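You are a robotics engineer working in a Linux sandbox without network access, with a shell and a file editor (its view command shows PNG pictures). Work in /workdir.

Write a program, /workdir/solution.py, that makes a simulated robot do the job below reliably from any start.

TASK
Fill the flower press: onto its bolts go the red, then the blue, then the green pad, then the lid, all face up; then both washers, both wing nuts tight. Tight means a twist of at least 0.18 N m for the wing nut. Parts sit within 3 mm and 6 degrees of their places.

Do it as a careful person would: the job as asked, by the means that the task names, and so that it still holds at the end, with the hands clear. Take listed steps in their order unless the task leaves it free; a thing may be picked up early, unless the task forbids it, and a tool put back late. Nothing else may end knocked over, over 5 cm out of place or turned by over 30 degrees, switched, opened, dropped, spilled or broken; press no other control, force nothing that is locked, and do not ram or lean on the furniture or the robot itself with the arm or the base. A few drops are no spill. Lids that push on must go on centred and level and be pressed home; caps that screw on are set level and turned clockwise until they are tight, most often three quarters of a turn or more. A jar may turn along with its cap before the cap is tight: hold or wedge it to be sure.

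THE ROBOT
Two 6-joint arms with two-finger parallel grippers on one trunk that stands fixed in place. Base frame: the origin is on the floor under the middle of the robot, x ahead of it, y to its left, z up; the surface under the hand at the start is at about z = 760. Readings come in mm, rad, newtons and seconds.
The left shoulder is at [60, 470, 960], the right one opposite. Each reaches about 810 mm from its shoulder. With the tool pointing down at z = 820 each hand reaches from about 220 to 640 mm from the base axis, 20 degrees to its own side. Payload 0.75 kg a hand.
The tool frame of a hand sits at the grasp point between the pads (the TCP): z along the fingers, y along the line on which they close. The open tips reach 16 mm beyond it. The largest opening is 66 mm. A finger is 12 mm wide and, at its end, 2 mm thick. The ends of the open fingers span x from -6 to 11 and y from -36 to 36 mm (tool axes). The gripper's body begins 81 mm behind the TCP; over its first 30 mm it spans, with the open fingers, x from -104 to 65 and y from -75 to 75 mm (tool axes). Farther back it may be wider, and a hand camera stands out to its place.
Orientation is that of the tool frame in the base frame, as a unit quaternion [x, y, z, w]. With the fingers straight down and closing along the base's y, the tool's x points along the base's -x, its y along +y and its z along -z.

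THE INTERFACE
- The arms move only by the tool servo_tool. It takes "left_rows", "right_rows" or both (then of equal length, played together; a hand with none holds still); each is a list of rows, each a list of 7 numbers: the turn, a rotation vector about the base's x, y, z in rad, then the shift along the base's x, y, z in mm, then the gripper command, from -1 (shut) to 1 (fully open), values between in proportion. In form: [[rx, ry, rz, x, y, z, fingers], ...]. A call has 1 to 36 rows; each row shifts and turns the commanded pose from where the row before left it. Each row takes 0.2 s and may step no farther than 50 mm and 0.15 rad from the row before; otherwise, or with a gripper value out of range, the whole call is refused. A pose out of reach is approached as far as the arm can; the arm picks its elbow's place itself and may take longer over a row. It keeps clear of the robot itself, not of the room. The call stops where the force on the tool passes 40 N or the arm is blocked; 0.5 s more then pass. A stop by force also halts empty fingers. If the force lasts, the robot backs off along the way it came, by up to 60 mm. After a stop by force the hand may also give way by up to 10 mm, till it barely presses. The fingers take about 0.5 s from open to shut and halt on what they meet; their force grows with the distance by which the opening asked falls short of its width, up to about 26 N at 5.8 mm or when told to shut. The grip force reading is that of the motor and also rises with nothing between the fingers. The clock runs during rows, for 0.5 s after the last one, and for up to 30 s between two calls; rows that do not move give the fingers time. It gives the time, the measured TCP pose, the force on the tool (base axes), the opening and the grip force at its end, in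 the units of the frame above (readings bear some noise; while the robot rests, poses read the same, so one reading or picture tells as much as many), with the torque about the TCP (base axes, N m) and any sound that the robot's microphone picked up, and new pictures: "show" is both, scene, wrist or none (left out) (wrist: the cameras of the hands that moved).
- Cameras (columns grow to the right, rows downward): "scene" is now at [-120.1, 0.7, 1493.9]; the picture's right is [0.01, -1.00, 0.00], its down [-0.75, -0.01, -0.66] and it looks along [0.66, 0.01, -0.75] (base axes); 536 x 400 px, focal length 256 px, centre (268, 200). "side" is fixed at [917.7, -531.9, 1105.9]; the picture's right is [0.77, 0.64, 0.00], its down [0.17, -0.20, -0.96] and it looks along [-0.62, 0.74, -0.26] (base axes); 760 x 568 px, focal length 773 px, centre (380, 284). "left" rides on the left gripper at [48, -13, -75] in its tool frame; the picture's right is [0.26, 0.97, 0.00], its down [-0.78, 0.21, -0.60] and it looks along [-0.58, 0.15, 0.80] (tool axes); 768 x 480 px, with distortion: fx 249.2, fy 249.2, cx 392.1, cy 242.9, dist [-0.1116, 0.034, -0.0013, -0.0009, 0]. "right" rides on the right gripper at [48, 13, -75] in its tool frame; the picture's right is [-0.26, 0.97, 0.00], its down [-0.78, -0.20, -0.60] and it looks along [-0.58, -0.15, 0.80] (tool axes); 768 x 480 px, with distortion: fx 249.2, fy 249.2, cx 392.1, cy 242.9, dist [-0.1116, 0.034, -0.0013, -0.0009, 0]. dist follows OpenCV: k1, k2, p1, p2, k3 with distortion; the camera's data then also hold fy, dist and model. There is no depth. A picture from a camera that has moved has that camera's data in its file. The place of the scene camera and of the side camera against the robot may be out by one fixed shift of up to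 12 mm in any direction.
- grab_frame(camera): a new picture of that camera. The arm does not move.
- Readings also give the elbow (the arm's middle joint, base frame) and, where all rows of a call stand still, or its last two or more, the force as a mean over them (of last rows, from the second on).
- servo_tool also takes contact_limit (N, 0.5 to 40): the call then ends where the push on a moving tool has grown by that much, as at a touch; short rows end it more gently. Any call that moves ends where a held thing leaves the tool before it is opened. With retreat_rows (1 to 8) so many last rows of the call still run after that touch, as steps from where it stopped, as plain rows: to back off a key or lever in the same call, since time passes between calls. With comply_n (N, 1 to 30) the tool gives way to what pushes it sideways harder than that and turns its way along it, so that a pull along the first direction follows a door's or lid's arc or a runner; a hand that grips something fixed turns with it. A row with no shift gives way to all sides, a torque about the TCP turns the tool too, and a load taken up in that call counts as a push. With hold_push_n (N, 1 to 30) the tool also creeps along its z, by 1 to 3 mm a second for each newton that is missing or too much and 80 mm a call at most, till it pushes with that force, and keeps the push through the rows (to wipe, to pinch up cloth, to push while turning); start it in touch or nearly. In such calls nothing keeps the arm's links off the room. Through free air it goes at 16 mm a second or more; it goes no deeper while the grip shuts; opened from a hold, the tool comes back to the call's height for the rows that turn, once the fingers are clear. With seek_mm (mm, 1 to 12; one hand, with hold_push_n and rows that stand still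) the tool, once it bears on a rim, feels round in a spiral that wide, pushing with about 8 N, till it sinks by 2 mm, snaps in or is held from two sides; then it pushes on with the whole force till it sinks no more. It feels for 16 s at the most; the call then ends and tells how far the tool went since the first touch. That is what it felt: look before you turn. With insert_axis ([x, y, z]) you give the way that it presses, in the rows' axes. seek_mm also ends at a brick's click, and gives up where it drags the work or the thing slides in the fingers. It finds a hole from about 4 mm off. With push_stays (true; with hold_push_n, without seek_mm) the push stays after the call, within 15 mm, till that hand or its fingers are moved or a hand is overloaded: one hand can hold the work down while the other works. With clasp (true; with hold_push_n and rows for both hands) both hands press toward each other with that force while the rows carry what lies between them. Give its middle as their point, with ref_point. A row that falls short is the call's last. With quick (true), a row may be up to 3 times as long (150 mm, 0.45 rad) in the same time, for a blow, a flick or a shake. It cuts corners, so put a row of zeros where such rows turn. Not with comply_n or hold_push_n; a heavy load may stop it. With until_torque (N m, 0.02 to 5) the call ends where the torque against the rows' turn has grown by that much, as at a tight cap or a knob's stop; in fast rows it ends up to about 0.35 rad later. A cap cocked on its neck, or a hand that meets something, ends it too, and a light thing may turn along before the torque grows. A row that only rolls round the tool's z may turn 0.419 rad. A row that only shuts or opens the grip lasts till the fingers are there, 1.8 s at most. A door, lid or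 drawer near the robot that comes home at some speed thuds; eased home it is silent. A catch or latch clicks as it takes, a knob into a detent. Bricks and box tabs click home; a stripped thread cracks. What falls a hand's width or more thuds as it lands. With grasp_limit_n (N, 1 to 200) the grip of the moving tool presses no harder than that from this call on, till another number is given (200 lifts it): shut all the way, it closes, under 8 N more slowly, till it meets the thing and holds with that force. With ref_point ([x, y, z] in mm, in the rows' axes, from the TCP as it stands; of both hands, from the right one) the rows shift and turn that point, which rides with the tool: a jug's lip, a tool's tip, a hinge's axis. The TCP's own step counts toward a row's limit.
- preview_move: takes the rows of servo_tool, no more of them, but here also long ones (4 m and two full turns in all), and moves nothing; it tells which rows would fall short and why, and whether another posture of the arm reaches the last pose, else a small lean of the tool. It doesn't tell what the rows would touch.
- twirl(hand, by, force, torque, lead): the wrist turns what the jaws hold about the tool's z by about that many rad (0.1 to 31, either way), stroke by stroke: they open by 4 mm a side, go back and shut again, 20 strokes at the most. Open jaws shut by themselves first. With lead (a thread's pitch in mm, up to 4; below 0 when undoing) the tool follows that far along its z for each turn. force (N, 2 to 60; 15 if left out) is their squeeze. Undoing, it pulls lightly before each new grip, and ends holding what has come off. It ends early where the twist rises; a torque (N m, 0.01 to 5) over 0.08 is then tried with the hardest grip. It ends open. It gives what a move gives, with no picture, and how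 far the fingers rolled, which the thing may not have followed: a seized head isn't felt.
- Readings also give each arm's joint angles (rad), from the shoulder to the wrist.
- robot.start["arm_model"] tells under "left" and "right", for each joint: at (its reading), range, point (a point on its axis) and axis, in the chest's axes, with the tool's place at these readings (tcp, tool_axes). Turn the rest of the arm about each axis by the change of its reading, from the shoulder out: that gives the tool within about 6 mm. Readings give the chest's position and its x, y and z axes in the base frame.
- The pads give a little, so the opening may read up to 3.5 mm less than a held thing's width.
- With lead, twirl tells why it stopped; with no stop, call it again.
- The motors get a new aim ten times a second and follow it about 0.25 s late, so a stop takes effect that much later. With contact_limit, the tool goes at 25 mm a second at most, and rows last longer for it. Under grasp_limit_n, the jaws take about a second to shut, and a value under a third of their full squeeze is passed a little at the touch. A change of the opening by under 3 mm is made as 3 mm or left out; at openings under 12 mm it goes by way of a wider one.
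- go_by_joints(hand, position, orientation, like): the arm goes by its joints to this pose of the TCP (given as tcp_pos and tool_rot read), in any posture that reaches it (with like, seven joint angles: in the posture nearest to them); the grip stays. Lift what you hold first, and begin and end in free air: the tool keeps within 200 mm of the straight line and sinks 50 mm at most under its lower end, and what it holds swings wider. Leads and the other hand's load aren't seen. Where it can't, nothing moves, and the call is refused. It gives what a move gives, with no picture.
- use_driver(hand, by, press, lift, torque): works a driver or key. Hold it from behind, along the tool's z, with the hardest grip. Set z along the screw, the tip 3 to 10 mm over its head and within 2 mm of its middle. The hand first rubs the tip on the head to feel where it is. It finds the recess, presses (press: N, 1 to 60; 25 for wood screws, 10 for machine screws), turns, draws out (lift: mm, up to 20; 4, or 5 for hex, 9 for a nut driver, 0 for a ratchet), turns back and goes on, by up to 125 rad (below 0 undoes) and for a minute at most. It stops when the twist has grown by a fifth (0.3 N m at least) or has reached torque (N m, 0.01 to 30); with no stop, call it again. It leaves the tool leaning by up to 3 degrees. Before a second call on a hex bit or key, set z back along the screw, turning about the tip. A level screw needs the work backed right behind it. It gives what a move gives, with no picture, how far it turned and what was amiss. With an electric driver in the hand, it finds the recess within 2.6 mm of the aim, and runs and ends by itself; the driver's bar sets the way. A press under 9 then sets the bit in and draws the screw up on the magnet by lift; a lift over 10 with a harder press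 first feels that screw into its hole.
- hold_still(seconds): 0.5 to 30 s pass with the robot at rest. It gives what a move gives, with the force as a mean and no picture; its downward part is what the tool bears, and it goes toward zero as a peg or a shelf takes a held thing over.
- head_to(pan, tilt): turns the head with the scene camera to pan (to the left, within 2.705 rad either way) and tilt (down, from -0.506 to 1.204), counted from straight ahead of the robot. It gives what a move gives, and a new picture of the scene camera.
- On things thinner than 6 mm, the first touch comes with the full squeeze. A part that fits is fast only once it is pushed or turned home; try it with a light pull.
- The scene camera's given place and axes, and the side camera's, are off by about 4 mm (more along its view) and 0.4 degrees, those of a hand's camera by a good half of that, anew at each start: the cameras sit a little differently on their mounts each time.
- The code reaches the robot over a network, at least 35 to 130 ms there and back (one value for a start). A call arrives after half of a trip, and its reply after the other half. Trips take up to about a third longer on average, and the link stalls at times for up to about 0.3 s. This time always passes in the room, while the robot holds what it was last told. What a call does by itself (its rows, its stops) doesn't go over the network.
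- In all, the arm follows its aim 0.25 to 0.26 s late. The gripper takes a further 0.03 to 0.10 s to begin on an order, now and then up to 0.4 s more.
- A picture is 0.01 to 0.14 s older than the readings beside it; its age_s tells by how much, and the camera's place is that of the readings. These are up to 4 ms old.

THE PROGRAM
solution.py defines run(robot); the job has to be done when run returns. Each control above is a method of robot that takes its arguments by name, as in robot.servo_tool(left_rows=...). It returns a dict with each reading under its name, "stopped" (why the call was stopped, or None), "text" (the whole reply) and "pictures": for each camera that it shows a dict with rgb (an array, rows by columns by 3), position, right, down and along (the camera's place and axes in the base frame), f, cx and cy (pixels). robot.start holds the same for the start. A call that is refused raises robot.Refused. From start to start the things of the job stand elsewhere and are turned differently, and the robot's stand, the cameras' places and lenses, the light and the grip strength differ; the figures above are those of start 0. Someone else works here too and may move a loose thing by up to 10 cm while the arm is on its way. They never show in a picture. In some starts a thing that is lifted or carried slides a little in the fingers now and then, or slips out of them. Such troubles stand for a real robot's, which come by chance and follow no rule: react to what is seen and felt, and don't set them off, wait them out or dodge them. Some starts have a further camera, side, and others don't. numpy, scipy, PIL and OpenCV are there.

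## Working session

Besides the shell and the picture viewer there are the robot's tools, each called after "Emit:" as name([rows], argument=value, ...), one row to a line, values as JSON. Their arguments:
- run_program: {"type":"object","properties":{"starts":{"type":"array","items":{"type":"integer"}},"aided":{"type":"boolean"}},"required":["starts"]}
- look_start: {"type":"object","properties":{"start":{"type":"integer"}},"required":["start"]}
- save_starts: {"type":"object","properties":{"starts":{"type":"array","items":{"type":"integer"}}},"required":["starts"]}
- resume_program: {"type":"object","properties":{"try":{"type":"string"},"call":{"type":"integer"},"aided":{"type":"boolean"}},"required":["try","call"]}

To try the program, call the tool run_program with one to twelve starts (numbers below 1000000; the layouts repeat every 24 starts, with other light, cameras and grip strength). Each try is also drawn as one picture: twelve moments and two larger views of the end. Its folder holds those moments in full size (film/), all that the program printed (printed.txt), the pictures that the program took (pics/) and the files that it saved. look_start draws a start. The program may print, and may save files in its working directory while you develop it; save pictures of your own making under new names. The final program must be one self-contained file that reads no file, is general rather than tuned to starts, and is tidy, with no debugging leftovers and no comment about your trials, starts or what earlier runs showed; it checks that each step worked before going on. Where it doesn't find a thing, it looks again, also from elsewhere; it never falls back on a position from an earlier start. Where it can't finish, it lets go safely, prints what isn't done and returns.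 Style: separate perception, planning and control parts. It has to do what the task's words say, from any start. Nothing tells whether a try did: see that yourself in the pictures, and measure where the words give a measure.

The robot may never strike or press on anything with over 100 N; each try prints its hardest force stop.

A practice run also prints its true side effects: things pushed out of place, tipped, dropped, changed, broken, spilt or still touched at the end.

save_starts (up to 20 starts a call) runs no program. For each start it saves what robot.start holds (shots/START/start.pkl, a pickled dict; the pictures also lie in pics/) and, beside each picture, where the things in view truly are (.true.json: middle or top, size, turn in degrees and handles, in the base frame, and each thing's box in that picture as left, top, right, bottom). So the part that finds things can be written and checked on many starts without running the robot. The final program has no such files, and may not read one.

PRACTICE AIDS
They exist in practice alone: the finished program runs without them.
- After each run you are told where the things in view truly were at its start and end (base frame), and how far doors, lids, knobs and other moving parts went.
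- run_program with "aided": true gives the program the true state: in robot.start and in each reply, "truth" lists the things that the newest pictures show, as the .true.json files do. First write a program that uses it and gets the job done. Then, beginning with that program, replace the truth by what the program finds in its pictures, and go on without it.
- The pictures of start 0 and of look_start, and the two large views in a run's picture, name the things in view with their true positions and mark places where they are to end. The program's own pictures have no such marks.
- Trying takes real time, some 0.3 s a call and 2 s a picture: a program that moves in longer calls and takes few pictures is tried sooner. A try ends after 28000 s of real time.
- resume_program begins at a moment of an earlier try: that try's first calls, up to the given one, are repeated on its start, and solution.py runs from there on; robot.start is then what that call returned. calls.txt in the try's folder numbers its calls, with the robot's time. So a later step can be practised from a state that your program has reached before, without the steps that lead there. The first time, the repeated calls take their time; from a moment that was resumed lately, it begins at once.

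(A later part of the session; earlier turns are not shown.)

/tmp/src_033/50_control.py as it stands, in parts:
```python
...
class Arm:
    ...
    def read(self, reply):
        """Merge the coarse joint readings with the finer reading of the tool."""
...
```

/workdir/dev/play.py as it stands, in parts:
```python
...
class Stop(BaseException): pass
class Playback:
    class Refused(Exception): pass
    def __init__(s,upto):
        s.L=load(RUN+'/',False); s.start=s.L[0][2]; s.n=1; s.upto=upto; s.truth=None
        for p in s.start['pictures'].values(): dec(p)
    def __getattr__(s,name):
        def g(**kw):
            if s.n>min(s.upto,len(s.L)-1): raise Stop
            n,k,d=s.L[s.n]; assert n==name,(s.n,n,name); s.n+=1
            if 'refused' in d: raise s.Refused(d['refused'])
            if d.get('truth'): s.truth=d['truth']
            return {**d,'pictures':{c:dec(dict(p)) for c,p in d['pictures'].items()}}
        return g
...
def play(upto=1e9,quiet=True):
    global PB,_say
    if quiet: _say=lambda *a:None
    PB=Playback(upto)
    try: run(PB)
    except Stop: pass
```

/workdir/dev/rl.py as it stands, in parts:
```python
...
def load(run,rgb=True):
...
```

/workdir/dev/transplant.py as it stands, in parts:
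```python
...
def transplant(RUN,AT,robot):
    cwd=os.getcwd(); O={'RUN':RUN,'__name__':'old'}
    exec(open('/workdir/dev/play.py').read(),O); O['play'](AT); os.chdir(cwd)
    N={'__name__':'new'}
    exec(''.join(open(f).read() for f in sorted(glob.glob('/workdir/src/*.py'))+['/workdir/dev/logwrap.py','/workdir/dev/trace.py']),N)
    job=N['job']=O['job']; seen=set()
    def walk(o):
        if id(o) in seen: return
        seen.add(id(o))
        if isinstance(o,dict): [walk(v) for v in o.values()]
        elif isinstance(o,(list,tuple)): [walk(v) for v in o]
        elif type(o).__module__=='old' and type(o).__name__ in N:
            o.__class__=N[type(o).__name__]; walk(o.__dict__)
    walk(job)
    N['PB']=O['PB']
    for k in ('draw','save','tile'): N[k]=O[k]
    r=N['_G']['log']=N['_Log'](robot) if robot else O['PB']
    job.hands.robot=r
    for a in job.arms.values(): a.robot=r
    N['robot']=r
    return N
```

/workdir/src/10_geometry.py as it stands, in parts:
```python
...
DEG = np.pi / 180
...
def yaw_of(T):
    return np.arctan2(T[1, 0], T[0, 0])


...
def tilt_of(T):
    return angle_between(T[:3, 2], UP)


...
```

Emit:
run_program(starts=[72,74,77,80,85,88,90,93], aided=true)

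```text
start 72: the program ran to its end; ended at 2081 s after 1051 calls; force stops 0; side effects: none; picture: runs/034_start72/film.png
truly, at the start (base frame, mm): flower press base middle [499.0, 78.0, 794.0], turned -88.0 degrees; poppy pad middle [334.0, -28.0, 777.0], turned -92.0 degrees; cornflower pad middle [419.0, 183.0, 777.0], turned -92.0 degrees; blotter pad middle [341.0, 186.0, 777.0], turned -92.0 degrees; flower press lid middle [412.0, -31.0, 779.0], turned -92.0 degrees; thick washer middle [511.0, 203.0, 763.0], turned 162.0 degrees; thick washer middle [487.0, -73.0, 763.0], turned 23.0 degrees; wing nut middle [626.0, 215.0, 766.0], turned 102.0 degrees; wing nut middle [445.0, -202.0, 766.0], turned 110.0 degrees; drying board middle [377.0, 77.0, 766.0], turned -92.0 degrees
truly, at the end (base frame, mm): flower press base middle [496.0, 77.0, 794.0], turned -87.0 degrees; poppy pad middle [496.0, 76.0, 778.0], turned -87.0 degrees; cornflower pad middle [496.0, 76.0, 787.0], turned 93.0 degrees; blotter pad middle [496.0, 77.0, 796.0], turned 93.0 degrees; flower press lid middle [496.0, 78.0, 807.0], turned -87.0 degrees; thick washer middle [492.0, 150.0, 816.0], turned -156.0 degrees; thick washer middle [500.0, 3.0, 816.0], turned 9.0 degrees; wing nut middle [492.0, 151.0, 829.0], turned -33.0 degrees; wing nut middle [499.0, 3.0, 829.0], turned 32.0 degrees; round brush middle [614.0, -525.0, 775.0], turned 90.0 degrees; drying board middle [377.0, 77.0, 766.0], turned -92.0 degrees
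truly, parts that move: sketchbook cover turns from 0 (shut) to 180 (open) degrees: 180 at the start, 180 to 180 on the way, 180 at the end; painted page turns from 0 (shut) to 180 (open) degrees: -0 at the start, -0 to -0 on the way, -0 at the end
Setback in 'put the blue pad on': injected drop
Setback in 'put the green pad on': injected drop
Setback in 'put the lid on': injected drop
Setback in 'put the right washer on': injected drop
Setback in 'put the right washer on': the washer is no longer where it was
Setback in 'tighten the left wing nut': injected drop
The press is filled and both wing nuts are tight.

start 74: the program ran to its end; ended at 2290 s after 1212 calls; force stops 0; side effects: none; picture: runs/034_start74/film.png
truly, at the start (base frame, mm): flower press base middle [492.0, 62.0, 794.0], turned -90.0 degrees; poppy pad middle [338.0, -45.0, 777.0], turned -90.0 degrees; cornflower pad middle [416.0, 169.0, 777.0], turned -90.0 degrees; blotter pad middle [338.0, 169.0, 777.0], turned -90.0 degrees; flower press lid middle [496.0, -210.0, 766.0], turned -84.0 degrees; thick washer middle [521.0, 202.0, 763.0], turned -75.0 degrees; thick washer middle [426.0, -203.0, 763.0], turned 66.0 degrees; wing nut middle [666.0, 52.0, 766.0], turned -43.0 degrees; wing nut middle [516.0, -56.0, 766.0], turned -30.0 degrees; drying board middle [377.0, 62.0, 766.0], turned -90.0 degrees
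truly, at the end (base frame, mm): flower press base middle [489.0, 65.0, 794.0], turned -91.0 degrees; poppy pad middle [489.0, 64.0, 778.0], turned -91.0 degrees; cornflower pad middle [488.0, 64.0, 787.0], turned 90.0 degrees; blotter pad middle [488.0, 65.0, 796.0], turned -91.0 degrees; flower press lid middle [489.0, 65.0, 807.0], turned 89.0 degrees; thick washer middle [492.0, 230.0, 769.0], turned -89.0 degrees; thick washer middle [426.0, -203.0, 763.0], turned 66.0 degrees; wing nut middle [666.0, 52.0, 766.0], turned -43.0 degrees; wing nut middle [516.0, -56.0, 766.0], turned -30.0 degrees; round brush middle [614.0, -525.0, 775.0], turned 90.0 degrees
truly, parts that move: sketchbook cover turns from 0 (shut) to 180 (open) degrees: 180 at the start, 180 to 180 on the way, 180 at the end; painted page turns from 0 (shut) to 180 (open) degrees: -0 at the start, -0 to -0 on the way, -0 at the end
Setback in 'put the green pad on': injected drop
Setback in 'put the lid on': injected drop
Setback in 'put the left washer on': injected drop
Setback in 'put the left washer on': the washer is not in sight
Setback in 'put the left washer on': the washer is not in sight
Setback in 'put the left washer on': the washer is not in sight
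Setback in 'put the left washer on': the washer is not in sight
Setback in 'put the left washer on': the washer is not in sight
Setback in 'put the left washer on': the washer is not in sight
Not done: put the left washer on; put the right washer on; find both wing nuts; stand the wing nuts up; tighten the right wing nut; tighten the left wing nut; slide the press back to its place

start 77: the program ran to its end; ended at 2378 s after 1198 calls; force stops 0; side effects: none; picture: runs/034_start77/film.png
truly, at the start (base frame, mm): flower press base middle [522.0, 56.0, 794.0], turned -85.0 degrees; poppy pad middle [329.0, -37.0, 777.0], turned -91.0 degrees; cornflower pad middle [412.0, 175.0, 777.0], turned -91.0 degrees; blotter pad middle [334.0, 177.0, 777.0], turned -91.0 degrees; flower press lid middle [407.0, -39.0, 779.0], turned -91.0 degrees; thick washer middle [523.0, 195.0, 763.0], turned -70.0 degrees; thick washer middle [403.0, -183.0, 763.0], turned -102.0 degrees; wing nut middle [595.0, 251.0, 766.0], turned 141.0 degrees; wing nut middle [497.0, -138.0, 769.0], turned -14.0 degrees; drying board middle [371.0, 69.0, 766.0], turned -91.0 degrees
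truly, at the end (base frame, mm): flower press base middle [552.0, 112.0, 794.0], turned -88.0 degrees; poppy pad middle [552.0, 111.0, 778.0], turned -88.0 degrees; cornflower pad middle [552.0, 111.0, 787.0], turned -88.0 degrees; blotter pad middle [552.0, 111.0, 796.0], turned 92.0 degrees; flower press lid middle [552.0, 112.0, 807.0], turned 92.0 degrees; thick washer middle [549.0, 186.0, 816.0], turned -49.0 degrees; thick washer middle [555.0, 38.0, 816.0], turned -21.0 degrees; wing nut middle [549.0, 186.0, 829.0], turned 134.0 degrees; wing nut middle [555.0, 38.0, 829.0], turned -133.0 degrees; round brush middle [614.0, -525.0, 775.0], turned 90.0 degrees; drying board middle [371.0, 69.0, 766.0], turned -91.0 degrees
truly, parts that move: sketchbook cover turns from 0 (shut) to 180 (open) degrees: 180 at the start, 180 to 180 on the way, 180 at the end; painted page turns from 0 (shut) to 180 (open) degrees: -0 at the start, -0 to -0 on the way, -0 at the end; top art cabinet drawer slides from 0 (shut) to 415 (open) mm: 0 at the start, 0 to 0 on the way, 0 at the end
Setback in 'put the red pad on': injected drop
Setback in 'put the blue pad on': injected drop
Setback in 'put the lid on': injected drop
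Setback in 'put the lid on': the press is no longer where it was
Setback in 'put the left washer on': the washer is no longer where it was
Setback in 'put the right washer on': injected drop
Setback in 'tighten the right wing nut': injected drop
The press is filled and both wing nuts are tight.

start 80: the program ran to its end; ended at 3407 s after 1555 calls; force stops 0; side effects: none; picture: runs/034_start80/film.png
truly, at the start (base frame, mm): flower press base middle [497.0, 56.0, 794.0], turned -92.0 degrees; poppy pad middle [335.0, -53.0, 777.0], turned -91.0 degrees; cornflower pad middle [417.0, 160.0, 777.0], turned -91.0 degrees; blotter pad middle [339.0, 161.0, 777.0], turned -91.0 degrees; flower press lid middle [418.0, -188.0, 773.0], turned 94.0 degrees; thick washer middle [493.0, 198.0, 763.0], turned 33.0 degrees; thick washer middle [489.0, -68.0, 763.0], turned -79.0 degrees; wing nut middle [598.0, 65.0, 766.0], turned -53.0 degrees; wing nut middle [521.0, -161.0, 769.0], turned -14.0 degrees; drying board middle [376.0, 54.0, 766.0], turned -91.0 degrees
truly, at the end (base frame, mm): flower press base middle [539.0, 56.0, 794.0], turned -60.0 degrees; poppy pad middle [539.0, 56.0, 778.0], turned -60.0 degrees; cornflower pad middle [539.0, 56.0, 787.0], turned -60.0 degrees; blotter pad middle [540.0, 56.0, 796.0], turned 120.0 degrees; flower press lid middle [539.0, 56.0, 807.0], turned -60.0 degrees; thick washer middle [502.0, 120.0, 816.0], turned 66.0 degrees; thick washer middle [576.0, -7.0, 816.0], turned -130.0 degrees; wing nut middle [333.0, 101.0, 766.0], turned 175.0 degrees; wing nut middle [576.0, -8.0, 829.0], turned -101.0 degrees; round brush middle [614.0, -525.0, 775.0], turned 90.0 degrees; drying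 board middle [430.0, 77.0, 794.0], turned -65.0 degrees
truly, parts that move: sketchbook cover turns from 0 (shut) to 180 (open) degrees: 180 at the start, 180 to 180 on the way, 180 at the end; painted page turns from 0 (shut) to 180 (open) degrees: -0 at the start, -0 to -0 on the way, -0 at the end; craft dryer switch slides from 0 (shut) to 12 (open) mm: 0 at the start, 0 to 0 on the way, 0 at the end
Setback in 'put the blue pad on': injected drop
Setback in 'put the lid on': stopped in row 8 (right hand): the held thing left the tool; the commanded pose is now the measured one
Setback in 'put the right washer on': injected drop
Setback in 'stand the wing nuts up': the left hand is held up
Setback in 'stand the wing nuts up': injected drop
Setback in 'stand the wing nuts up': the fingers missed the wing nut
Setback in 'tighten the right wing nut': injected drop
Setback in 'tighten the left wing nut': injected drop
Setback in 'tighten the left wing nut': the left hand is held up
Setback in 'tighten the left wing nut': the wing nut has slipped
Setback in 'tighten the left wing nut': the wing nut is not in sight
Setback in 'tighten the left wing nut': the wing nut is not in sight
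Setback in 'tighten the left wing nut': the wing nut is not in sight
Setback in 'tighten the left wing nut': the wing nut is not in sight
Not done: tighten the left wing nut; slide the press back to its place

start 85: the program ran to its end; ended at 2112 s after 1079 calls; force stops 0; side effects: none; picture: runs/034_start85/film.png
truly, at the start (base frame, mm): flower press base middle [500.0, 61.0, 794.0], turned -95.0 degrees; poppy pad middle [332.0, -35.0, 777.0], turned -92.0 degrees; cornflower pad middle [418.0, 176.0, 777.0], turned -92.0 degrees; blotter pad middle [340.0, 179.0, 777.0], turned -92.0 degrees; flower press lid middle [410.0, -38.0, 779.0], turned -92.0 degrees; thick washer middle [482.0, -67.0, 763.0], turned 120.0 degrees; thick washer middle [492.0, -136.0, 763.0], turned -100.0 degrees; wing nut middle [635.0, 189.0, 766.0], turned -13.0 degrees; wing nut middle [486.0, -174.0, 766.0], turned 8.0 degrees; drying board middle [375.0, 71.0, 766.0], turned -92.0 degrees
truly, at the end (base frame, mm): flower press base middle [492.0, 57.0, 794.0], turned -95.0 degrees; poppy pad middle [492.0, 56.0, 778.0], turned -95.0 degrees; cornflower pad middle [493.0, 57.0, 787.0], turned 85.0 degrees; blotter pad middle [492.0, 57.0, 796.0], turned 85.0 degrees; flower press lid middle [492.0, 58.0, 807.0], turned 85.0 degrees; thick washer middle [498.0, 130.0, 816.0], turned 91.0 degrees; thick washer middle [486.0, -16.0, 816.0], turned -59.0 degrees; wing nut middle [498.0, 131.0, 829.0], turned -25.0 degrees; wing nut middle [486.0, -17.0, 829.0], turned 49.0 degrees; round brush middle [614.0, -525.0, 775.0], turned 90.0 degrees; drying board middle [375.0, 71.0, 766.0], turned -92.0 degrees
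truly, parts that move: sketchbook cover turns from 0 (shut) to 180 (open) degrees: 180 at the start, 180 to 180 on the way, 180 at the end; painted page turns from 0 (shut) to 180 (open) degrees: -0 at the start, -0 to -0 on the way, -0 at the end
Setback in 'put the red pad on': injected drop
Setback in 'put the blue pad on': injected drop
Setback in 'put the lid on': injected drop
Setback in 'put the left washer on': injected drop
Setback in 'put the right washer on': the washer has tipped in the fingers
Setback in 'stand the wing nuts up': injected drop
Setback in 'tighten the right wing nut': injected drop
The press is filled and both wing nuts are tight.

start 88: the program ran to its end; ended at 2730 s after 1334 calls; force stops 0; side effects: none; picture: runs/034_start88/film.png
truly, at the start (base frame, mm): flower press base middle [465.0, 74.0, 794.0], turned -86.0 degrees; poppy pad middle [280.0, -14.0, 777.0], turned -91.0 degrees; cornflower pad middle [363.0, 198.0, 777.0], turned -91.0 degrees; blotter pad middle [285.0, 200.0, 777.0], turned -91.0 degrees; flower press lid middle [345.0, -84.0, 778.0], turned 91.0 degrees; thick washer middle [449.0, 213.0, 763.0], turned 32.0 degrees; thick washer middle [469.0, -173.0, 763.0], turned -88.0 degrees; wing nut middle [475.0, 279.0, 766.0], turned 97.0 degrees; wing nut middle [428.0, -80.0, 766.0], turned 110.0 degrees; drying board middle [321.0, 92.0, 766.0], turned -91.0 degrees; sketch block middle [775.0, 190.0, 764.0], turned -95.0 degrees
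truly, at the end (base frame, mm): flower press base middle [462.0, 76.0, 794.0], turned -86.0 degrees; poppy pad middle [462.0, 75.0, 778.0], turned -86.0 degrees; cornflower pad middle [462.0, 76.0, 787.0], turned 94.0 degrees; blotter pad middle [462.0, 76.0, 796.0], turned -86.0 degrees; flower press lid middle [462.0, 76.0, 807.0], turned -86.0 degrees; thick washer middle [457.0, 151.0, 816.0], turned 27.0 degrees; thick washer middle [292.0, 91.0, 775.0], turned -39.0 degrees; wing nut middle [475.0, 279.0, 766.0], turned 97.0 degrees; wing nut middle [439.0, -79.0, 766.0], turned 123.0 degrees; round brush middle [564.0, -475.0, 775.0], turned 90.0 degrees; drying board middle [320.0, 93.0, 766.0], turned -91.0 degrees
truly, parts that move: sketchbook cover turns from 0 (shut) to 180 (open) degrees: 180 at the start, 180 to 180 on the way, 180 at the end; painted page turns from 0 (shut) to 180 (open) degrees: -0 at the start, -0 to -0 on the way, -0 at the end; craft dryer switch slides from 0 (shut) to 12 (open) mm: 0 at the start, 0 to 0 on the way, 0 at the end
Setback in 'put the red pad on': injected drop
Setback in 'put the blue pad on': injected drop
Setback in 'put the green pad on': injected drop
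Setback in 'put the lid on': stopped in row 18 (left hand): the held thing left the tool; the commanded pose is now the measured one
Setback in 'put the right washer on': injected drop
Setback in 'put the right washer on': the washer is not in sight
Setback in 'put the right washer on': the washer is not in sight
Setback in 'put the right washer on': the washer is not in sight
Setback in 'put the right washer on': the washer is not in sight
Setback in 'put the right washer on': the washer is not in sight
Setback in 'put the right washer on': the washer is not in sight
Not done: put the right washer on; find both wing nuts; stand the wing nuts up; tighten the right wing nut; tighten the left wing nut; slide the press back to its place

start 90: the program ran to its end; ended at 1145 s after 509 calls; force stops 0; side effects: none; picture: runs/034_start90/film.png
truly, at the start (base frame, mm): flower press base middle [448.0, 72.0, 794.0], turned -78.0 degrees; poppy pad middle [282.0, -65.0, 777.0], turned -89.0 degrees; cornflower pad middle [357.0, 150.0, 777.0], turned -89.0 degrees; blotter pad middle [279.0, 149.0, 777.0], turned -89.0 degrees; flower press lid middle [360.0, -64.0, 779.0], turned -89.0 degrees; thick washer middle [445.0, 199.0, 763.0], turned -75.0 degrees; thick washer middle [401.0, -200.0, 763.0], turned 13.0 degrees; wing nut middle [591.0, 12.0, 766.0], turned 155.0 degrees; wing nut middle [446.0, -96.0, 766.0], turned -15.0 degrees; drying board middle [319.0, 42.0, 766.0], turned -89.0 degrees
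truly, at the end (base frame, mm): flower press base middle [447.0, 74.0, 794.0], turned -78.0 degrees; poppy pad middle [448.0, 73.0, 778.0], turned 102.0 degrees; cornflower pad middle [447.0, 74.0, 787.0], turned 102.0 degrees; blotter pad middle [448.0, 74.0, 796.0], turned 102.0 degrees; flower press lid middle [447.0, 73.0, 807.0], turned -78.0 degrees; thick washer middle [397.0, 84.0, 763.0], turned -62.0 degrees; thick washer middle [401.0, -200.0, 763.0], turned 13.0 degrees; wing nut middle [591.0, 12.0, 766.0], turned 155.0 degrees; wing nut middle [446.0, -96.0, 766.0], turned -15.0 degrees; round brush middle [564.0, -525.0, 775.0], turned 90.0 degrees
truly, parts that move: sketchbook cover turns from 0 (shut) to 180 (open) degrees: 180 at the start, 180 to 180 on the way, 180 at the end; painted page turns from 0 (shut) to 180 (open) degrees: -0 at the start, -0 to -0 on the way, -0 at the end
Setback in 'put the red pad on': injected drop
Setback in 'put the blue pad on': injected drop
Setback in 'put the lid on': injected drop
Setback in 'put the left washer on': the washer is no longer where it was
Setback in 'put the left washer on': injected drop
Setback in 'put the left washer on': no hand can get at the washer
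Setback in 'put the left washer on': no hand can get at the washer
Setback in 'put the left washer on': no hand can get at the washer
Setback in 'put the left washer on': no hand can get at the washer
Setback in 'put the left washer on': no hand can get at the washer
Not done: put the left washer on; put the right washer on; find both wing nuts; stand the wing nuts up; tighten the right wing nut; tighten the left wing nut; slide the press back to its place

start 93: the program ran to its end; ended at 2090 s after 1106 calls; force stops 0; side effects: none; picture: runs/034_start93/film.png
truly, at the start (base frame, mm): flower press base middle [445.0, 69.0, 794.0], turned -99.0 degrees; poppy pad middle [278.0, 6.0, 777.0], turned -91.0 degrees; cornflower pad middle [359.0, 219.0, 777.0], turned -91.0 degrees; blotter pad middle [281.0, 220.0, 777.0], turned -91.0 degrees; flower press lid middle [356.0, 5.0, 779.0], turned -91.0 degrees; thick washer middle [469.0, 213.0, 763.0], turned -102.0 degrees; thick washer middle [460.0, -55.0, 763.0], turned 130.0 degrees; wing nut middle [649.0, 198.0, 766.0], turned -23.0 degrees; wing nut middle [457.0, -127.0, 766.0], turned -129.0 degrees; drying board middle [318.0, 112.0, 766.0], turned -91.0 degrees
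truly, at the end (base frame, mm): flower press base middle [447.0, 60.0, 794.0], turned -101.0 degrees; poppy pad middle [447.0, 61.0, 778.0], turned -101.0 degrees; cornflower pad middle [447.0, 60.0, 787.0], turned 79.0 degrees; blotter pad middle [447.0, 60.0, 796.0], turned -101.0 degrees; flower press lid middle [447.0, 61.0, 807.0], turned -101.0 degrees; thick washer middle [460.0, 133.0, 816.0], turned -155.0 degrees; thick washer middle [434.0, -12.0, 816.0], turned 176.0 degrees; wing nut middle [460.0, 133.0, 829.0], turned 117.0 degrees; wing nut middle [433.0, -12.0, 829.0], turned -167.0 degrees; round brush middle [564.0, -475.0, 775.0], turned 90.0 degrees; drying board middle [320.0, 109.0, 766.0], turned -91.0 degrees
truly, parts that move: sketchbook cover turns from 0 (shut) to 180 (open) degrees: 180 at the start, 180 to 180 on the way, 180 at the end; painted page turns from 0 (shut) to 180 (open) degrees: -0 at the start, -0 to -0 on the way, -0 at the end; craft dryer switch slides from 0 (shut) to 12 (open) mm: 0 at the start, 0 to 0 on the way, 0 at the end
Setback in 'put the blue pad on': injected drop
Setback in 'put the green pad on': injected drop
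Setback in 'put the left washer on': injected drop
Setback in 'put the right washer on': injected drop
Setback in 'stand the wing nuts up': the wing nut is no longer where it was
Setback in 'tighten the left wing nut': injected drop
The press is filled and both wing nuts are tight.
```

```bash
cd /workdir/runs; grep -n "DROP\|!!\|==" 034_start74/trace.txt | head -30; awk '/DROP washer/{f=1} f' 034_start74/trace.txt | head -50; grep print_share 034_*/trace.txt | awk '{print $(NF-1), $NF}' | sort | uniq -c | tr '\n' ';'
```

```text
1:   0     0 == find the parts cpu 0
26:  71   139 == put the red pad on cpu 41
45: 106   231 == put the blue pad on cpu 45
64: 146   308 == put the green pad on cpu 49
70: 157   332 DROP green pad (367.4 150.9 865.5 y55.6 t10.3) 0.0
71: 157   332 !! Setback in 'put the green pad on': injected drop
96: 196   405 == put the lid on cpu 59
102: 210   435 DROP lid (486.6 -187.1 835.8 y95.4 t1.3) 0.0
103: 210   435 !! Setback in 'put the lid on': injected drop
146: 305   621 == find both washers cpu 79
147: 305   621 == put the left washer on cpu 79
153: 319   645 DROP washer (515.9 205.8 831.0 y0.0 t1.5) 0.0
154: 319   645 !! Setback in 'put the left washer on': injected drop
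185: 471   924 !! Setback in 'put the left washer on': the washer is not in sight
216: 619  1197 !! Setback in 'put the left washer on': the washer is not in sight
247: 767  1467 !! Setback in 'put the left washer on': the washer is not in sight
278: 915  1739 !! Setback in 'put the left washer on': the washer is not in sight
309:1063  2012 !! Setback in 'put the left washer on': the washer is not in sight
340:1211  2284 !! Setback in 'put the left washer on': the washer is not in sight
341:1212  2290 !! Not done: put the left washer on; put the right washer on; find both wing nuts; stand the wing nuts up; tighten the right wing nut; tighten the left wing nut; slide the press back to its place
 319   645 DROP washer (515.9 205.8 831.0 y0.0 t1.5) 0.0
 319   645 !! Setback in 'put the left washer on': injected drop
 321   650 inspect washer [515.88 205.88 767.  ]
 322   651  reset_aim -> left False
 332   668 _accept -> washer False 0.00 None
 332   668 _accept -> washer False 0.43 (486.9 233.4 770.0 y93.8 t90.0)
 332   668 _accept -> washer False 0.00 None
 332   668 _accept -> washer False 0.00 None
 332   668 inspect washer [490. 237. 767.]
 341   684 _accept -> washer False 0.53 (487.2 233.3 770.0 y92.2 t90.0)
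 378   748 _accept -> washer False 0.67 (487.4 233.4 770.0 y92.2 t90.0)
 378   748 _accept -> washer False 0.00 None
 378   748 _accept -> washer False 0.00 None
 378   748 _accept -> washer False 0.00 None
 378   748 _accept -> washer False 0.00 None
 378   748 inspect washer [494.44 233.66 769.98]
 388   774 _accept -> washer False 0.53 (487.1 233.5 770.0 y92.2 t90.0)
 388   774 inspect washer [478.  96. 820.]
 397   790 _accept -> washer False 0.00 None
 397   790 inspect washer [490.  45. 820.]
 406   805 _accept -> washer False 0.00 None
 443   869 _accept -> washer False 0.67 (487.4 233.4 770.0 y91.4 t90.0)
 443   869 _accept -> washer False 0.00 None
 443   869 _accept -> washer False 0.00 None
 443   869 _accept -> washer False 0.00 None
 443   869 _accept -> washer False 0.00 None
 443   869 inspect washer [494.43 233.55 769.99]
 453   893 _accept -> washer False 0.54 (487.1 233.3 770.0 y92.0 t90.0)
 453   893 inspect washer [478.  99. 820.]
 462   910 _accept -> washer False 0.00 None
 462   910 inspect washer [478.  48. 820.]
 471   924 _accept -> washer False 0.00 None
 471   924 !! Setback in 'put the left washer on': the washer is not in sight
 471   924 inspect washer [478.  48. 820.]
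 480   939 _accept -> washer False 0.00 None
 480   939 _accept -> washer False 0.00 None
 480   939 _accept -> washer False 0.00 None
 480   939 _accept -> washer False 0.00 None
 480   939 _accept -> washer False 0.00 None
 480   939 inspect washer [478.  96. 820.]
 489   956 _accept -> washer False 0.00 None
 526  1021 _accept -> washer False 0.69 (487.0 233.4 770.0 y91.7 t90.0)
 526  1021 _accept -> washer False 0.00 None
 526  1021 _accept -> washer False 0.31 (482.9 46.0 823.0 y87.9 t90.0)
 526  1021 _accept -> washer False 0.00 None
 526  1021 _accept -> washer False 0.27 (483.8 100.7 823.0 y91.0 t90.0)
 526  1021 inspect washer [494.02 233.6  770.  ]
 536  1046 _accept -> washer False 0.54 (487.2 233.3 770.0 y92.3 t90.0)
 536  1046 inspect washer [478.  96. 820.]
 545  1062 _accept -> washer False 0.00 None
      6 blue 0.00;      1 blue 0.75;      7 blue 0.76;      5 blue 0.77;      7 blue 0.78;      1 blue 0.79;     15 green 1.00;      3 red 0.65;      6 red 0.66;      2 red 0.67;      1 red 0.77;      5 wood 0.00;      1 wood 0.01;      1 wood 0.02;      1 wood 0.03;      2 wood 0.06;      3 wood 0.07;      2 wood 0.08;      2 wood 0.09;      2 wood 0.10;      3 wood 0.11;      6 wood 0.12;      8 wood 0.13;     21 wood 0.14;     15 wood 0.15;      5 wood 0.16;      1 wood 0.17;
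```

```bash
cd /workdir/runs; awk '/DROP washer/{f=1} f' 034_start88/trace.txt | head -20;  awk '/DROP washer/{f=1} f' 034_start90/trace.txt | head -20; awk '/== tighten the left/{f=1} f' 034_start80/trace.txt | head -70
```

```text
 350   716 DROP washer (456.2 16.0 856.9 y53.5 t0.4) 0.0
 350   716 !! Setback in 'put the right washer on': injected drop
 350   716 inspect washer [456.56  16.31 820.  ]
 351   717  reset_aim -> right False
 361   735 _accept -> washer False 0.00 None
 361   735 _accept -> washer False 0.53 (509.2 -33.1 770.0 y170.6 t90.0)
 361   735 _accept -> washer False 0.00 None
 361   735 _accept -> washer False 0.00 None
 361   735 _accept -> washer False 0.00 None
 361   735 _accept -> washer False 0.00 None
 361   735 inspect washer [511. -30. 767.]
 370   754 _accept -> washer False 0.60 (510.3 -26.5 770.0 y-9.1 t90.0)
 409   829 _accept -> washer False 0.55 (510.2 -34.7 769.9 y170.8 t90.0)
 409   829 _accept -> washer False 0.00 None
 409   829 _accept -> washer False 0.00 None
 409   829 _accept -> washer False 0.00 None
 409   829 _accept -> washer False 0.00 None
 409   829 inspect washer [511.31 -27.76 769.92]
 418   852 _accept -> washer False 0.59 (509.2 -33.5 770.0 y171.0 t90.0)
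 418   852 inspect washer [457. 165. 820.]
 459   997 DROP washer (410.8 99.2 831.2 y40.8 t0.5) 0.0
 459   997 !! Setback in 'put the left washer on': injected drop
 461  1002 inspect washer [412.19  98.25 767.  ]
 462  1003  reset_aim -> left False
 472  1020 _accept -> washer True 0.74 (403.0 77.4 758.0 y-1.9 t10.1)
 472  1020 !! Setback in 'put the left washer on': no hand can get at the washer
 472  1020 inspect washer [402.2   78.38 764.87]
 481  1047 _accept -> washer True 0.72 (402.9 77.5 757.9 y-3.4 t8.8)
 481  1047 !! Setback in 'put the left washer on': no hand can get at the washer
 481  1047 inspect washer [402.26  78.34 764.84]
 490  1074 _accept -> washer True 0.71 (403.1 77.4 758.0 y-2.6 t8.7)
 490  1074 !! Setback in 'put the left washer on': no hand can get at the washer
 490  1074 inspect washer [402.37  78.25 764.95]
 499  1100 _accept -> washer True 0.73 (402.9 77.6 758.1 y-4.6 t8.4)
 499  1100 !! Setback in 'put the left washer on': no hand can get at the washer
 499  1100 inspect washer [402.25  78.46 764.99]
 508  1126 _accept -> washer True 0.69 (402.7 77.6 758.1 y-1.8 t8.2)
 508  1126 !! Setback in 'put the left washer on': no hand can get at the washer
 509  1145 !! Not done: put the left washer on; put the right washer on; find both wing nuts; stand the wing nuts up; tighten the right wing nut; tighten the left wing nut; slide the press back to its place
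 509  1145 end cpu 279
 860  1724 == tighten the left wing nut cpu 132
 860  1724 pick right press (491.9 -35.8 760.0 y88.2 t0.1) press c1.7 lean -30/-30 goal (489.0 55.5 759.8 y87.9 t0.5)
 865  1738  _follow -> press Press 0.59 n67 d[-1.55  1.1   0.96  0.63 -0.21  0.43]
 868  1742  _follow -> press Press None
 871  1744  _follow -> press Press 0.62 n54 d[ 0.95  0.39  0.36  0.76 -0.27  0.19]
 873  1748  _lower_around -> miss [ 0.41 -0.16  0.44 -0.08  0.01  0.17]
 874  1760  shut_on -> True 50.2
 876  1765 hold_press -> (491.0 53.6 760.0 y87.9 t0.0)
 876  1765 pick left wing nut (353.4 162.2 766.0 y149.0 t0.1) hub_grips c0.7 lean 0/0 goal (353.4 162.2 766.0 y149.0 t0.1)
 881  1774  _follow -> wing nut Nut 0.66 n47 d[-0.14  0.07 -0.13 -0.05  0.02  0.44]
 884  1777  _follow -> wing nut Nut 0.68 n62 d[ 0.16 -0.3  -0.52 -0.15  0.13 -0.3 ]
 889  1785  _lower_around -> miss [ 0.09  0.4  -0.68  0.14  0.12  0.13]
 890  1787  shut_on -> True 11.9
 891  1793 DROP wing nut (408.1 129.7 825.5 y-133.2 t0.7) 0.0
 891  1793 !! Setback in 'tighten the left wing nut': injected drop
 898  1806 _follow -> press Press 0.81 n70 d[ 1.75 -0.53 -0.48  0.18  0.11 -1.69]
 898  1806 inspect wing nut [407.55 129.19 773.  ]
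 900  1812  reset_aim -> left False
 910  1829 _accept -> wing nut True 0.59 (413.0 122.3 772.5 y32.3 t87.2)
 910  1829 pick left wing nut (413.0 122.3 772.5 y32.3 t87.2) span_grips c6.2 lean -10/50 goal (378.4 159.8 769.0 y120.0 t27.0)
 915  1841  _follow -> wing nut Nut 0.60 n43 d[-0.21  0.04  0.96 -0.1  -0.19 -0.34]
 918  1844  _follow -> wing nut Nut 0.55 n52 d[-0.18 -0.04 -0.01 -0.11 -0.1   0.17]
 925  1855 !! Setback in 'tighten the left wing nut': the left hand is held up
 927  1860 inspect wing nut [417.04 115.63 772.95]
 937  1877 _accept -> wing nut True 0.54 (412.7 122.3 772.0 y31.8 t86.2)
 937  1877 pick left wing nut (412.7 122.3 772.0 y31.8 t86.2) axis_grips c7.6 lean -10/-10 goal (505.4 193.0 766.5 y-178.2 t86.2)
 942  1890  _follow -> wing nut Nut 0.66 n47 d[-0.16 -0.21 -0.53 -0.24  0.24 -0.01]
 945  1893  _follow -> wing nut Nut 0.65 n62 d[-0.2  -0.19 -0.3   0.1   0.14 -0.16]
 949  1900  _lower_around -> miss [-0.41  0.16 -0.7   0.45 -0.43  0.18]
 950  1917  shut_on -> True 23.5
 952  1928 !! Setback in 'tighten the left wing nut': the wing nut has slipped
 954  1932 inspect wing nut [506.1  202.21 767.  ]
 964  1950 _accept -> wing nut False 0.00 None
 964  1950 _accept -> wing nut False 0.33 (305.0 184.7 757.4 y15.8 t29.0)
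 964  1950 _accept -> wing nut False 0.34 (757.5 208.7 766.5 y-0.6 t90.3)
 964  1950 _accept -> wing nut False 0.26 (534.7 134.0 760.0 y127.5 t0.0)
 964  1950 _accept -> wing nut False 0.31 (302.9 291.4 770.2 y1.9 t118.9)
 964  1950 _accept -> wing nut False 0.31 (487.0 144.4 767.5 y147.9 t89.4)
 964  1950 inspect wing nut [307. 183. 767.]
 973  1982 _accept -> wing nut False 0.25 (304.5 206.6 760.3 y116.6 t13.9)
1011  2053 _accept -> wing nut False 0.00 None
1011  2053 _accept -> wing nut False 0.00 None
1011  2053 _accept -> wing nut False 0.29 (752.0 94.8 760.0 y125.9 t0.0)
1011  2053 _accept -> wing nut False 0.22 (583.8 -109.6 766.4 y112.2 t88.6)
1011  2053 _accept -> wing nut False 0.43 (336.5 108.9 770.8 y-5.8 t92.8)
1011  2053 inspect wing nut [335.81 100.99 770.4 ]
1021  2090 _accept -> wing nut False 0.39 (336.5 112.1 771.3 y-11.5 t69.8)
1021  2090 inspect wing nut [ 559. -363.  767.]
1031  2120 _accept -> wing nut False 0.24 (557.8 -369.9 766.5 y-164.2 t90.2)
1031  2120 inspect wing nut [538. 132. 767.]
1041  2151 _accept -> wing nut False 0.28 (540.2 119.3 760.0 y120.6 t0.1)
1078  2222 _accept -> wing nut False 0.00 None
1078  2222 _accept -> wing nut False 0.32 (739.7 87.7 770.1 y105.2 t119.0)
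1078  2222 _accept -> wing nut False 0.27 (538.3 138.8 760.0 y114.5 t0.0)
1078  2222 _accept -> wing nut False 0.00 None
1078  2222 _accept -> wing nut False 0.19 (616.4 -63.1 770.1 y58.4 t118.8)
1078  2222 inspect wing nut [ 556. -366.  767.]
1087  2253 _accept -> wing nut False 0.26 (558.8 -369.9 766.5 y-152.3 t90.0)
1087  2253 inspect wing nut [745. 105. 767.]
1097  2280 _accept -> wing nut False 0.27 (740.3 97.6 766.5 y122.0 t90.1)
1097  2280 inspect wing nut [535. 135. 767.]
1106  2300 _accept -> wing nut False 0.26 (535.2 126.0 760.0 y118.4 t0.1)
1106  2300 !! Setback in 'tighten the left wing nut': the wing nut is not in sight
1106  2300 inspect wing nut [535. 135. 767.]
1115  2318 _accept -> wing nut False 0.32 (527.9 145.6 766.4 y-25.5 t89.7)
1115  2318 _accept -> wing nut False 0.00 None
1115  2318 _accept -> wing nut False 0.00 None
1115  2318 _accept -> wing nut False 0.00 None
1115  2318 _accept -> wing nut False 0.33 (736.3 93.9 766.5 y160.5 t90.0)
1115  2318 _accept -> wing nut False 0.30 (476.6 148.7 759.7 y132.8 t10.3)
```

```bash
cd /workdir; export OMP_NUM_THREADS=1 OPENBLAS_NUM_THREADS=1; awk '/DROP washer/{f=1} f' runs/034_start88/trace.txt | grep -v "0.00 None" | grep "washer False 0.[4-9]\|pick\|!!" | head -40; cat dev/sh.py; cat dev/core.py; cat dev/rl.py
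```

```text
 350   716 !! Setback in 'put the right washer on': injected drop
 361   735 _accept -> washer False 0.53 (509.2 -33.1 770.0 y170.6 t90.0)
 370   754 _accept -> washer False 0.60 (510.3 -26.5 770.0 y-9.1 t90.0)
 409   829 _accept -> washer False 0.55 (510.2 -34.7 769.9 y170.8 t90.0)
 418   852 _accept -> washer False 0.59 (509.2 -33.5 770.0 y171.0 t90.0)
 474   963 _accept -> washer False 0.68 (509.5 -33.4 769.9 y171.3 t90.0)
 483   984 _accept -> washer False 0.58 (509.0 -33.7 770.0 y170.8 t90.0)
 502  1027 !! Setback in 'put the right washer on': the washer is not in sight
 511  1043 _accept -> washer False 0.66 (509.3 -32.5 770.0 y171.0 t90.0)
 511  1043 _accept -> washer False 0.44 (458.9 169.9 819.5 y4.0 t95.0)
 520  1065 _accept -> washer False 0.57 (510.8 -25.5 770.0 y-8.4 t90.0)
 557  1134 _accept -> washer False 0.53 (509.6 -34.0 770.0 y170.6 t90.0)
 566  1156 pick right washer (509.2 -33.5 770.0 y171.1 t90.0) span_grips c11.6 lean 25/25 goal (291.3 90.8 776.0 y141.1 t90.0)
 600  1229 _accept -> washer False 0.60 (296.9 97.7 776.0 y-38.1 t90.0)
 609  1249 _accept -> washer False 0.53 (292.2 92.0 776.0 y140.8 t90.0)
 647  1318 _accept -> washer False 0.59 (292.4 92.2 776.0 y141.3 t90.0)
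 657  1345 _accept -> washer False 0.47 (292.4 91.7 776.0 y141.1 t90.0)
 712  1449 _accept -> washer False 0.59 (292.4 92.1 776.0 y141.3 t90.0)
 722  1477 _accept -> washer False 0.45 (292.4 92.0 776.0 y141.0 t90.0)
 740  1514 !! Setback in 'put the right washer on': the washer is not in sight
 758  1550 _accept -> washer False 0.53 (292.2 92.1 776.0 y140.9 t90.0)
 795  1618 _accept -> washer False 0.54 (292.6 92.2 776.0 y141.1 t90.0)
 805  1646 _accept -> washer False 0.46 (292.3 91.6 776.0 y141.5 t90.0)
 860  1750 _accept -> washer False 0.60 (292.3 92.1 776.0 y141.3 t90.0)
 870  1778 _accept -> washer False 0.45 (292.1 91.9 776.0 y141.0 t90.0)
 888  1816 !! Setback in 'put the right washer on': the washer is not in sight
 897  1832 _accept -> washer False 0.43 (443.8 155.5 822.7 y88.9 t77.8)
 906  1852 _accept -> washer False 0.49 (292.1 91.9 776.0 y140.0 t90.0)
 943  1920 _accept -> washer False 0.59 (292.6 92.2 776.0 y140.4 t90.0)
 953  1948 _accept -> washer False 0.53 (292.2 92.1 776.0 y141.0 t90.0)
1008  2052 _accept -> washer False 0.58 (292.5 92.0 776.0 y141.2 t90.0)
1018  2080 _accept -> washer False 0.53 (296.9 97.8 776.0 y-37.5 t90.0)
1036  2114 !! Setback in 'put the right washer on': the washer is not in sight
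1045  2130 _accept -> washer False 0.40 (458.0 170.3 817.8 y4.1 t95.7)
1092  2222 _accept -> washer False 0.59 (292.6 92.2 776.0 y141.1 t90.0)
1102  2250 _accept -> washer False 0.49 (296.9 97.7 776.0 y-37.6 t90.0)
1157  2355 _accept -> washer False 0.59 (292.6 91.9 776.0 y140.8 t90.0)
1167  2383 _accept -> washer False 0.47 (292.5 91.6 776.0 y141.4 t90.0)
1185  2420 !! Setback in 'put the right washer on': the washer is not in sight
1194  2435 _accept -> washer False 0.40 (455.9 169.5 822.3 y4.5 t95.6)
import sys; sys.path.insert(0,'/workdir/dev')
from rl import *
L=load(sys.argv[1],False); ims=[]
for a in sys.argv[2:]:
    i,*c=a.split(','); im=dec(list(L[int(i)][2]['pictures'].values())[-1])['rgb']
    if c:
        x,y,w=map(int,c); h=w*480//768; im=cv2.resize(cv2.getRectSubPix(im,(w,h),(x+.5,y+.5)),(768,480),interpolation=cv2.INTER_CUBIC)
    im=im[:480].copy(); cv2.putText(im,i,(5,25),0,0.9,(255,255,0),2); ims.append(im)
save('a.png',tile(ims,2))
import sys,time,glob,pickle; sys.path.insert(0,'/workdir/dev')
from rl import *
for _f in sorted(glob.glob('/workdir/src/*.py')): exec(compile(open(_f).read(),_f,'exec'))
np.set_printoptions(precision=2,suppress=True,linewidth=200)
cv2.setNumThreads(1)
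class Fake:
    def __init__(s,d): s.start=d
class Replay:
    def __init__(s,run):
        s.L=load(run,False); s.moving=run.startswith('011'); st=s.L[0][2]
        for p in st['pictures'].values(): dec(p)
        s.arms={h:Arm(Fake(st),h,None) for h in SIDES}; s.cams={h:HandCamera(st,h) for h in SIDES}
        s.est=Estimator({h:a.kin for h,a in s.arms.items()},s.cams)
        s.idx=[i for i,(n,k,d) in enumerate(s.L) if i and set(d['pictures'])&set(SIDES)]
    def fix(s,a,i,k):
        if i==k or not s.moving: return
        p=s.L[i][2]['pictures'][a.side]; C=pose(p['position'],Rotation.from_matrix(np.array([p['right'],p['down'],p['along']]).T).as_matrix())
        mv=step_between(a.kin.read_tool(a.q)@HandCamera(s.L[0][2],a.side).mount,C); w=1/np.array([.15]*3+[.001]*3)
        J=a.kin.jacobian(a.q,C[:3,3])*w[:,None]; a.q=a.q+.75*np.linalg.solve(J.T@J+np.eye(6)/.0015**2,J.T@(mv*w))
    def view(s,i):
        h=[h for h in SIDES if h in s.L[i][2]['pictures']][0]; k=i
        while h+'_tcp_pos' not in s.L[k][2]: k-=1
        a=s.arms[h]; a.read(s.L[k][2]); s.fix(a,i,k); v=View(dec(s.L[i][2]['pictures'][h])['rgb'],s.cams[h],a.q,a.opening); v.i=i; v.truth=s.L[i][2].get('truth'); s.est.begin(v); return v
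def draw(v,items,at=None,w=None,out=320,text=None):
    if at is None: k=1;o=np.zeros(2);im=v.rgb.clip(0,255).astype(np.uint8)
    else:
        u=v.pixels(np.array([at]))[0]; n=int(max(249*w/np.linalg.norm(at-v.eye),20)); k=out/n; o=u-(n-1)/2
        im=cv2.resize(cv2.getRectSubPix(v.rgb.clip(0,255).astype(np.uint8),(n,n),tuple(np.clip(u,-100,900).tolist())),(out,out),interpolation=cv2.INTER_CUBIC)
    for sh,T,col in items:
        for u in v.expected_edges(sh,T).pixel: cv2.circle(im,tuple((((u-o+.5)*k-.5)*16).round().astype(int).tolist()),10,col,-1,cv2.LINE_AA,4)
    if text: cv2.putText(im,text,(3,16),0,.5,(255,0,0),1,cv2.LINE_AA)
    return im
def calibrated(run):
    R=Replay(run); c,cov,R.poses=pickle.load(open('/workdir/dev/cal.pkl','rb'))[run]
    for h in SIDES: R.arms[h].kin.offsets,R.arms[h].kin.stand,R.cams[h].mount=c[h]
    R.est.cov=cov.copy(); return R
RUNS=['005_start0/']+[f'011_start{s}/' for s in (1,2,3,5,8,12,13,15,16,18,20,22)]
TN={'poppy pad':'red pad','cornflower pad':'blue pad','blotter pad':'green pad','flower press lid':'lid','flower press base':'press','thick washer':'washer','wing nut':'wing nut'}
def toest(sc,views):
    tr=[t for v in views for t in v.truth if t['name'] in TN]
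    A=np.array([p.middle[:2] for p in (*sc.pads,sc.press)])@[1,1j]; B=np.array([[t for t in tr if TN[t['name']]==p.name][0]['centre'][:2] for p in (*sc.pads,sc.press)])@[1,1j]
    r=np.vdot(A-A.mean(),B-B.mean()); r/=abs(r); o=B.mean()-r*A.mean(); return invert(level_pose(o.real,o.imag,0,np.angle(r))),tr
import pickle,cv2,numpy as np,glob
def load(run,rgb=True):
    p=glob.glob(f'/workdir/runs/{run}{"" if run.endswith("/") else "*/"}log.pkl')[0]
    out=[]
    with open(p,'rb') as f:
        while True:
            try: out.append(pickle.load(f))
            except Exception: break
    if rgb:
        for n,kw,d in out:
            for p in d['pictures'].values(): dec(p)
    return out
def dec(p):
    if 'rgb' not in p: p['rgb']=cv2.imdecode(p['png'],1)
    return p
def save(name,rgb): cv2.imwrite('/workdir/viz/'+name,np.ascontiguousarray(rgb[...,::-1]))
def tile(ims,n):
    h=max(i.shape[0] for i in ims);w=max(i.shape[1] for i in ims)
    o=np.zeros((h*((len(ims)+n-1)//n),w*n,3),np.uint8)
    for k,i in enumerate(ims): o[k//n*h:k//n*h+i.shape[0],k%n*w:k%n*w+i.shape[1]]=i
    return o
```

```bash
cd /workdir; export OMP_NUM_THREADS=1 OPENBLAS_NUM_THREADS=1; mkdir -p cases; df -h . | tail -1; cat > dev/grab.py <<'E'
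import sys,types,pickle
RUN,UPTO=sys.argv[1],int(sys.argv[2])
M=types.ModuleType('old'); sys.modules['old']=M; O=M.__dict__; O['RUN']=RUN; exec(open('/workdir/dev/play.py').read(),O)
_i=O['Scene'].identify
class P(pickle.Pickler):
    def persistent_id(s,o): return 'x' if type(o).__name__ in('Playback','method','count') else None
def ident(s,views,part,point):
    P(open('/workdir/cases/%s_%d_%s.pkl'%(RUN.replace('_start','_'),O['PB'].n-1,part.name[:3]),'wb')).dump((O['job'],views,part,point,O['PB'].truth))
    return _i(s,views,part,point)
O['Scene'].identify=ident; O['play'](UPTO)
E
cat >> dev/core.py <<'E'
class _U(pickle.Unpickler):
    def find_class(s,m,n): return globals()[n] if m in('old','solution','__main__') else super().find_class(m,n)
    def persistent_load(s,i): return None
def case(n): return _U(open(glob.glob('/workdir/cases/%s*'%n)[0],'rb')).load()
ps=lambda T:'None' if T is None else '(%.1f %.1f %.1f y%.1f t%.1f)'%(*T[:3,3],yaw_of(T)/DEG,tilt_of(T)/DEG)
E
time (python3 dev/grab.py 034_start74 392; python3 dev/grab.py 034_start88 660; python3 dev/grab.py 034_start90 475 ) 2>&1 | grep -v Setback; ls cases
```

```text
/dev/vda        252G  8.6G   73G  11% /
034_74_168_gre.pkl
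034_74_223_lid.pkl
034_74_253_lid.pkl
034_74_296_lid.pkl
034_74_305_pre.pkl
034_74_332_was.pkl
034_74_341_was.pkl
034_74_388_was.pkl
034_88_101_red.pkl
034_88_156_blu.pkl
034_88_215_gre.pkl
034_88_269_lid.pkl
034_88_361_was.pkl
034_88_370_was.pkl
034_88_418_was.pkl
034_88_428_was.pkl
034_88_437_was.pkl
034_88_483_was.pkl
034_88_493_was.pkl
034_88_502_was.pkl
034_88_511_was.pkl
034_88_520_was.pkl
034_88_566_was.pkl
034_88_600_was.pkl
034_88_609_was.pkl
034_88_657_was.pkl
034_90_152_blu.pkl
034_90_235_lid.pkl
034_90_244_lid.pkl
034_90_290_lid.pkl
034_90_300_lid.pkl
034_90_309_lid.pkl
034_90_377_lid.pkl
034_90_446_was.pkl
034_90_472_was.pkl
034_90_98_red.pkl
real	6m43.696s
user	6m40.413s
sys	0m1.228s
```

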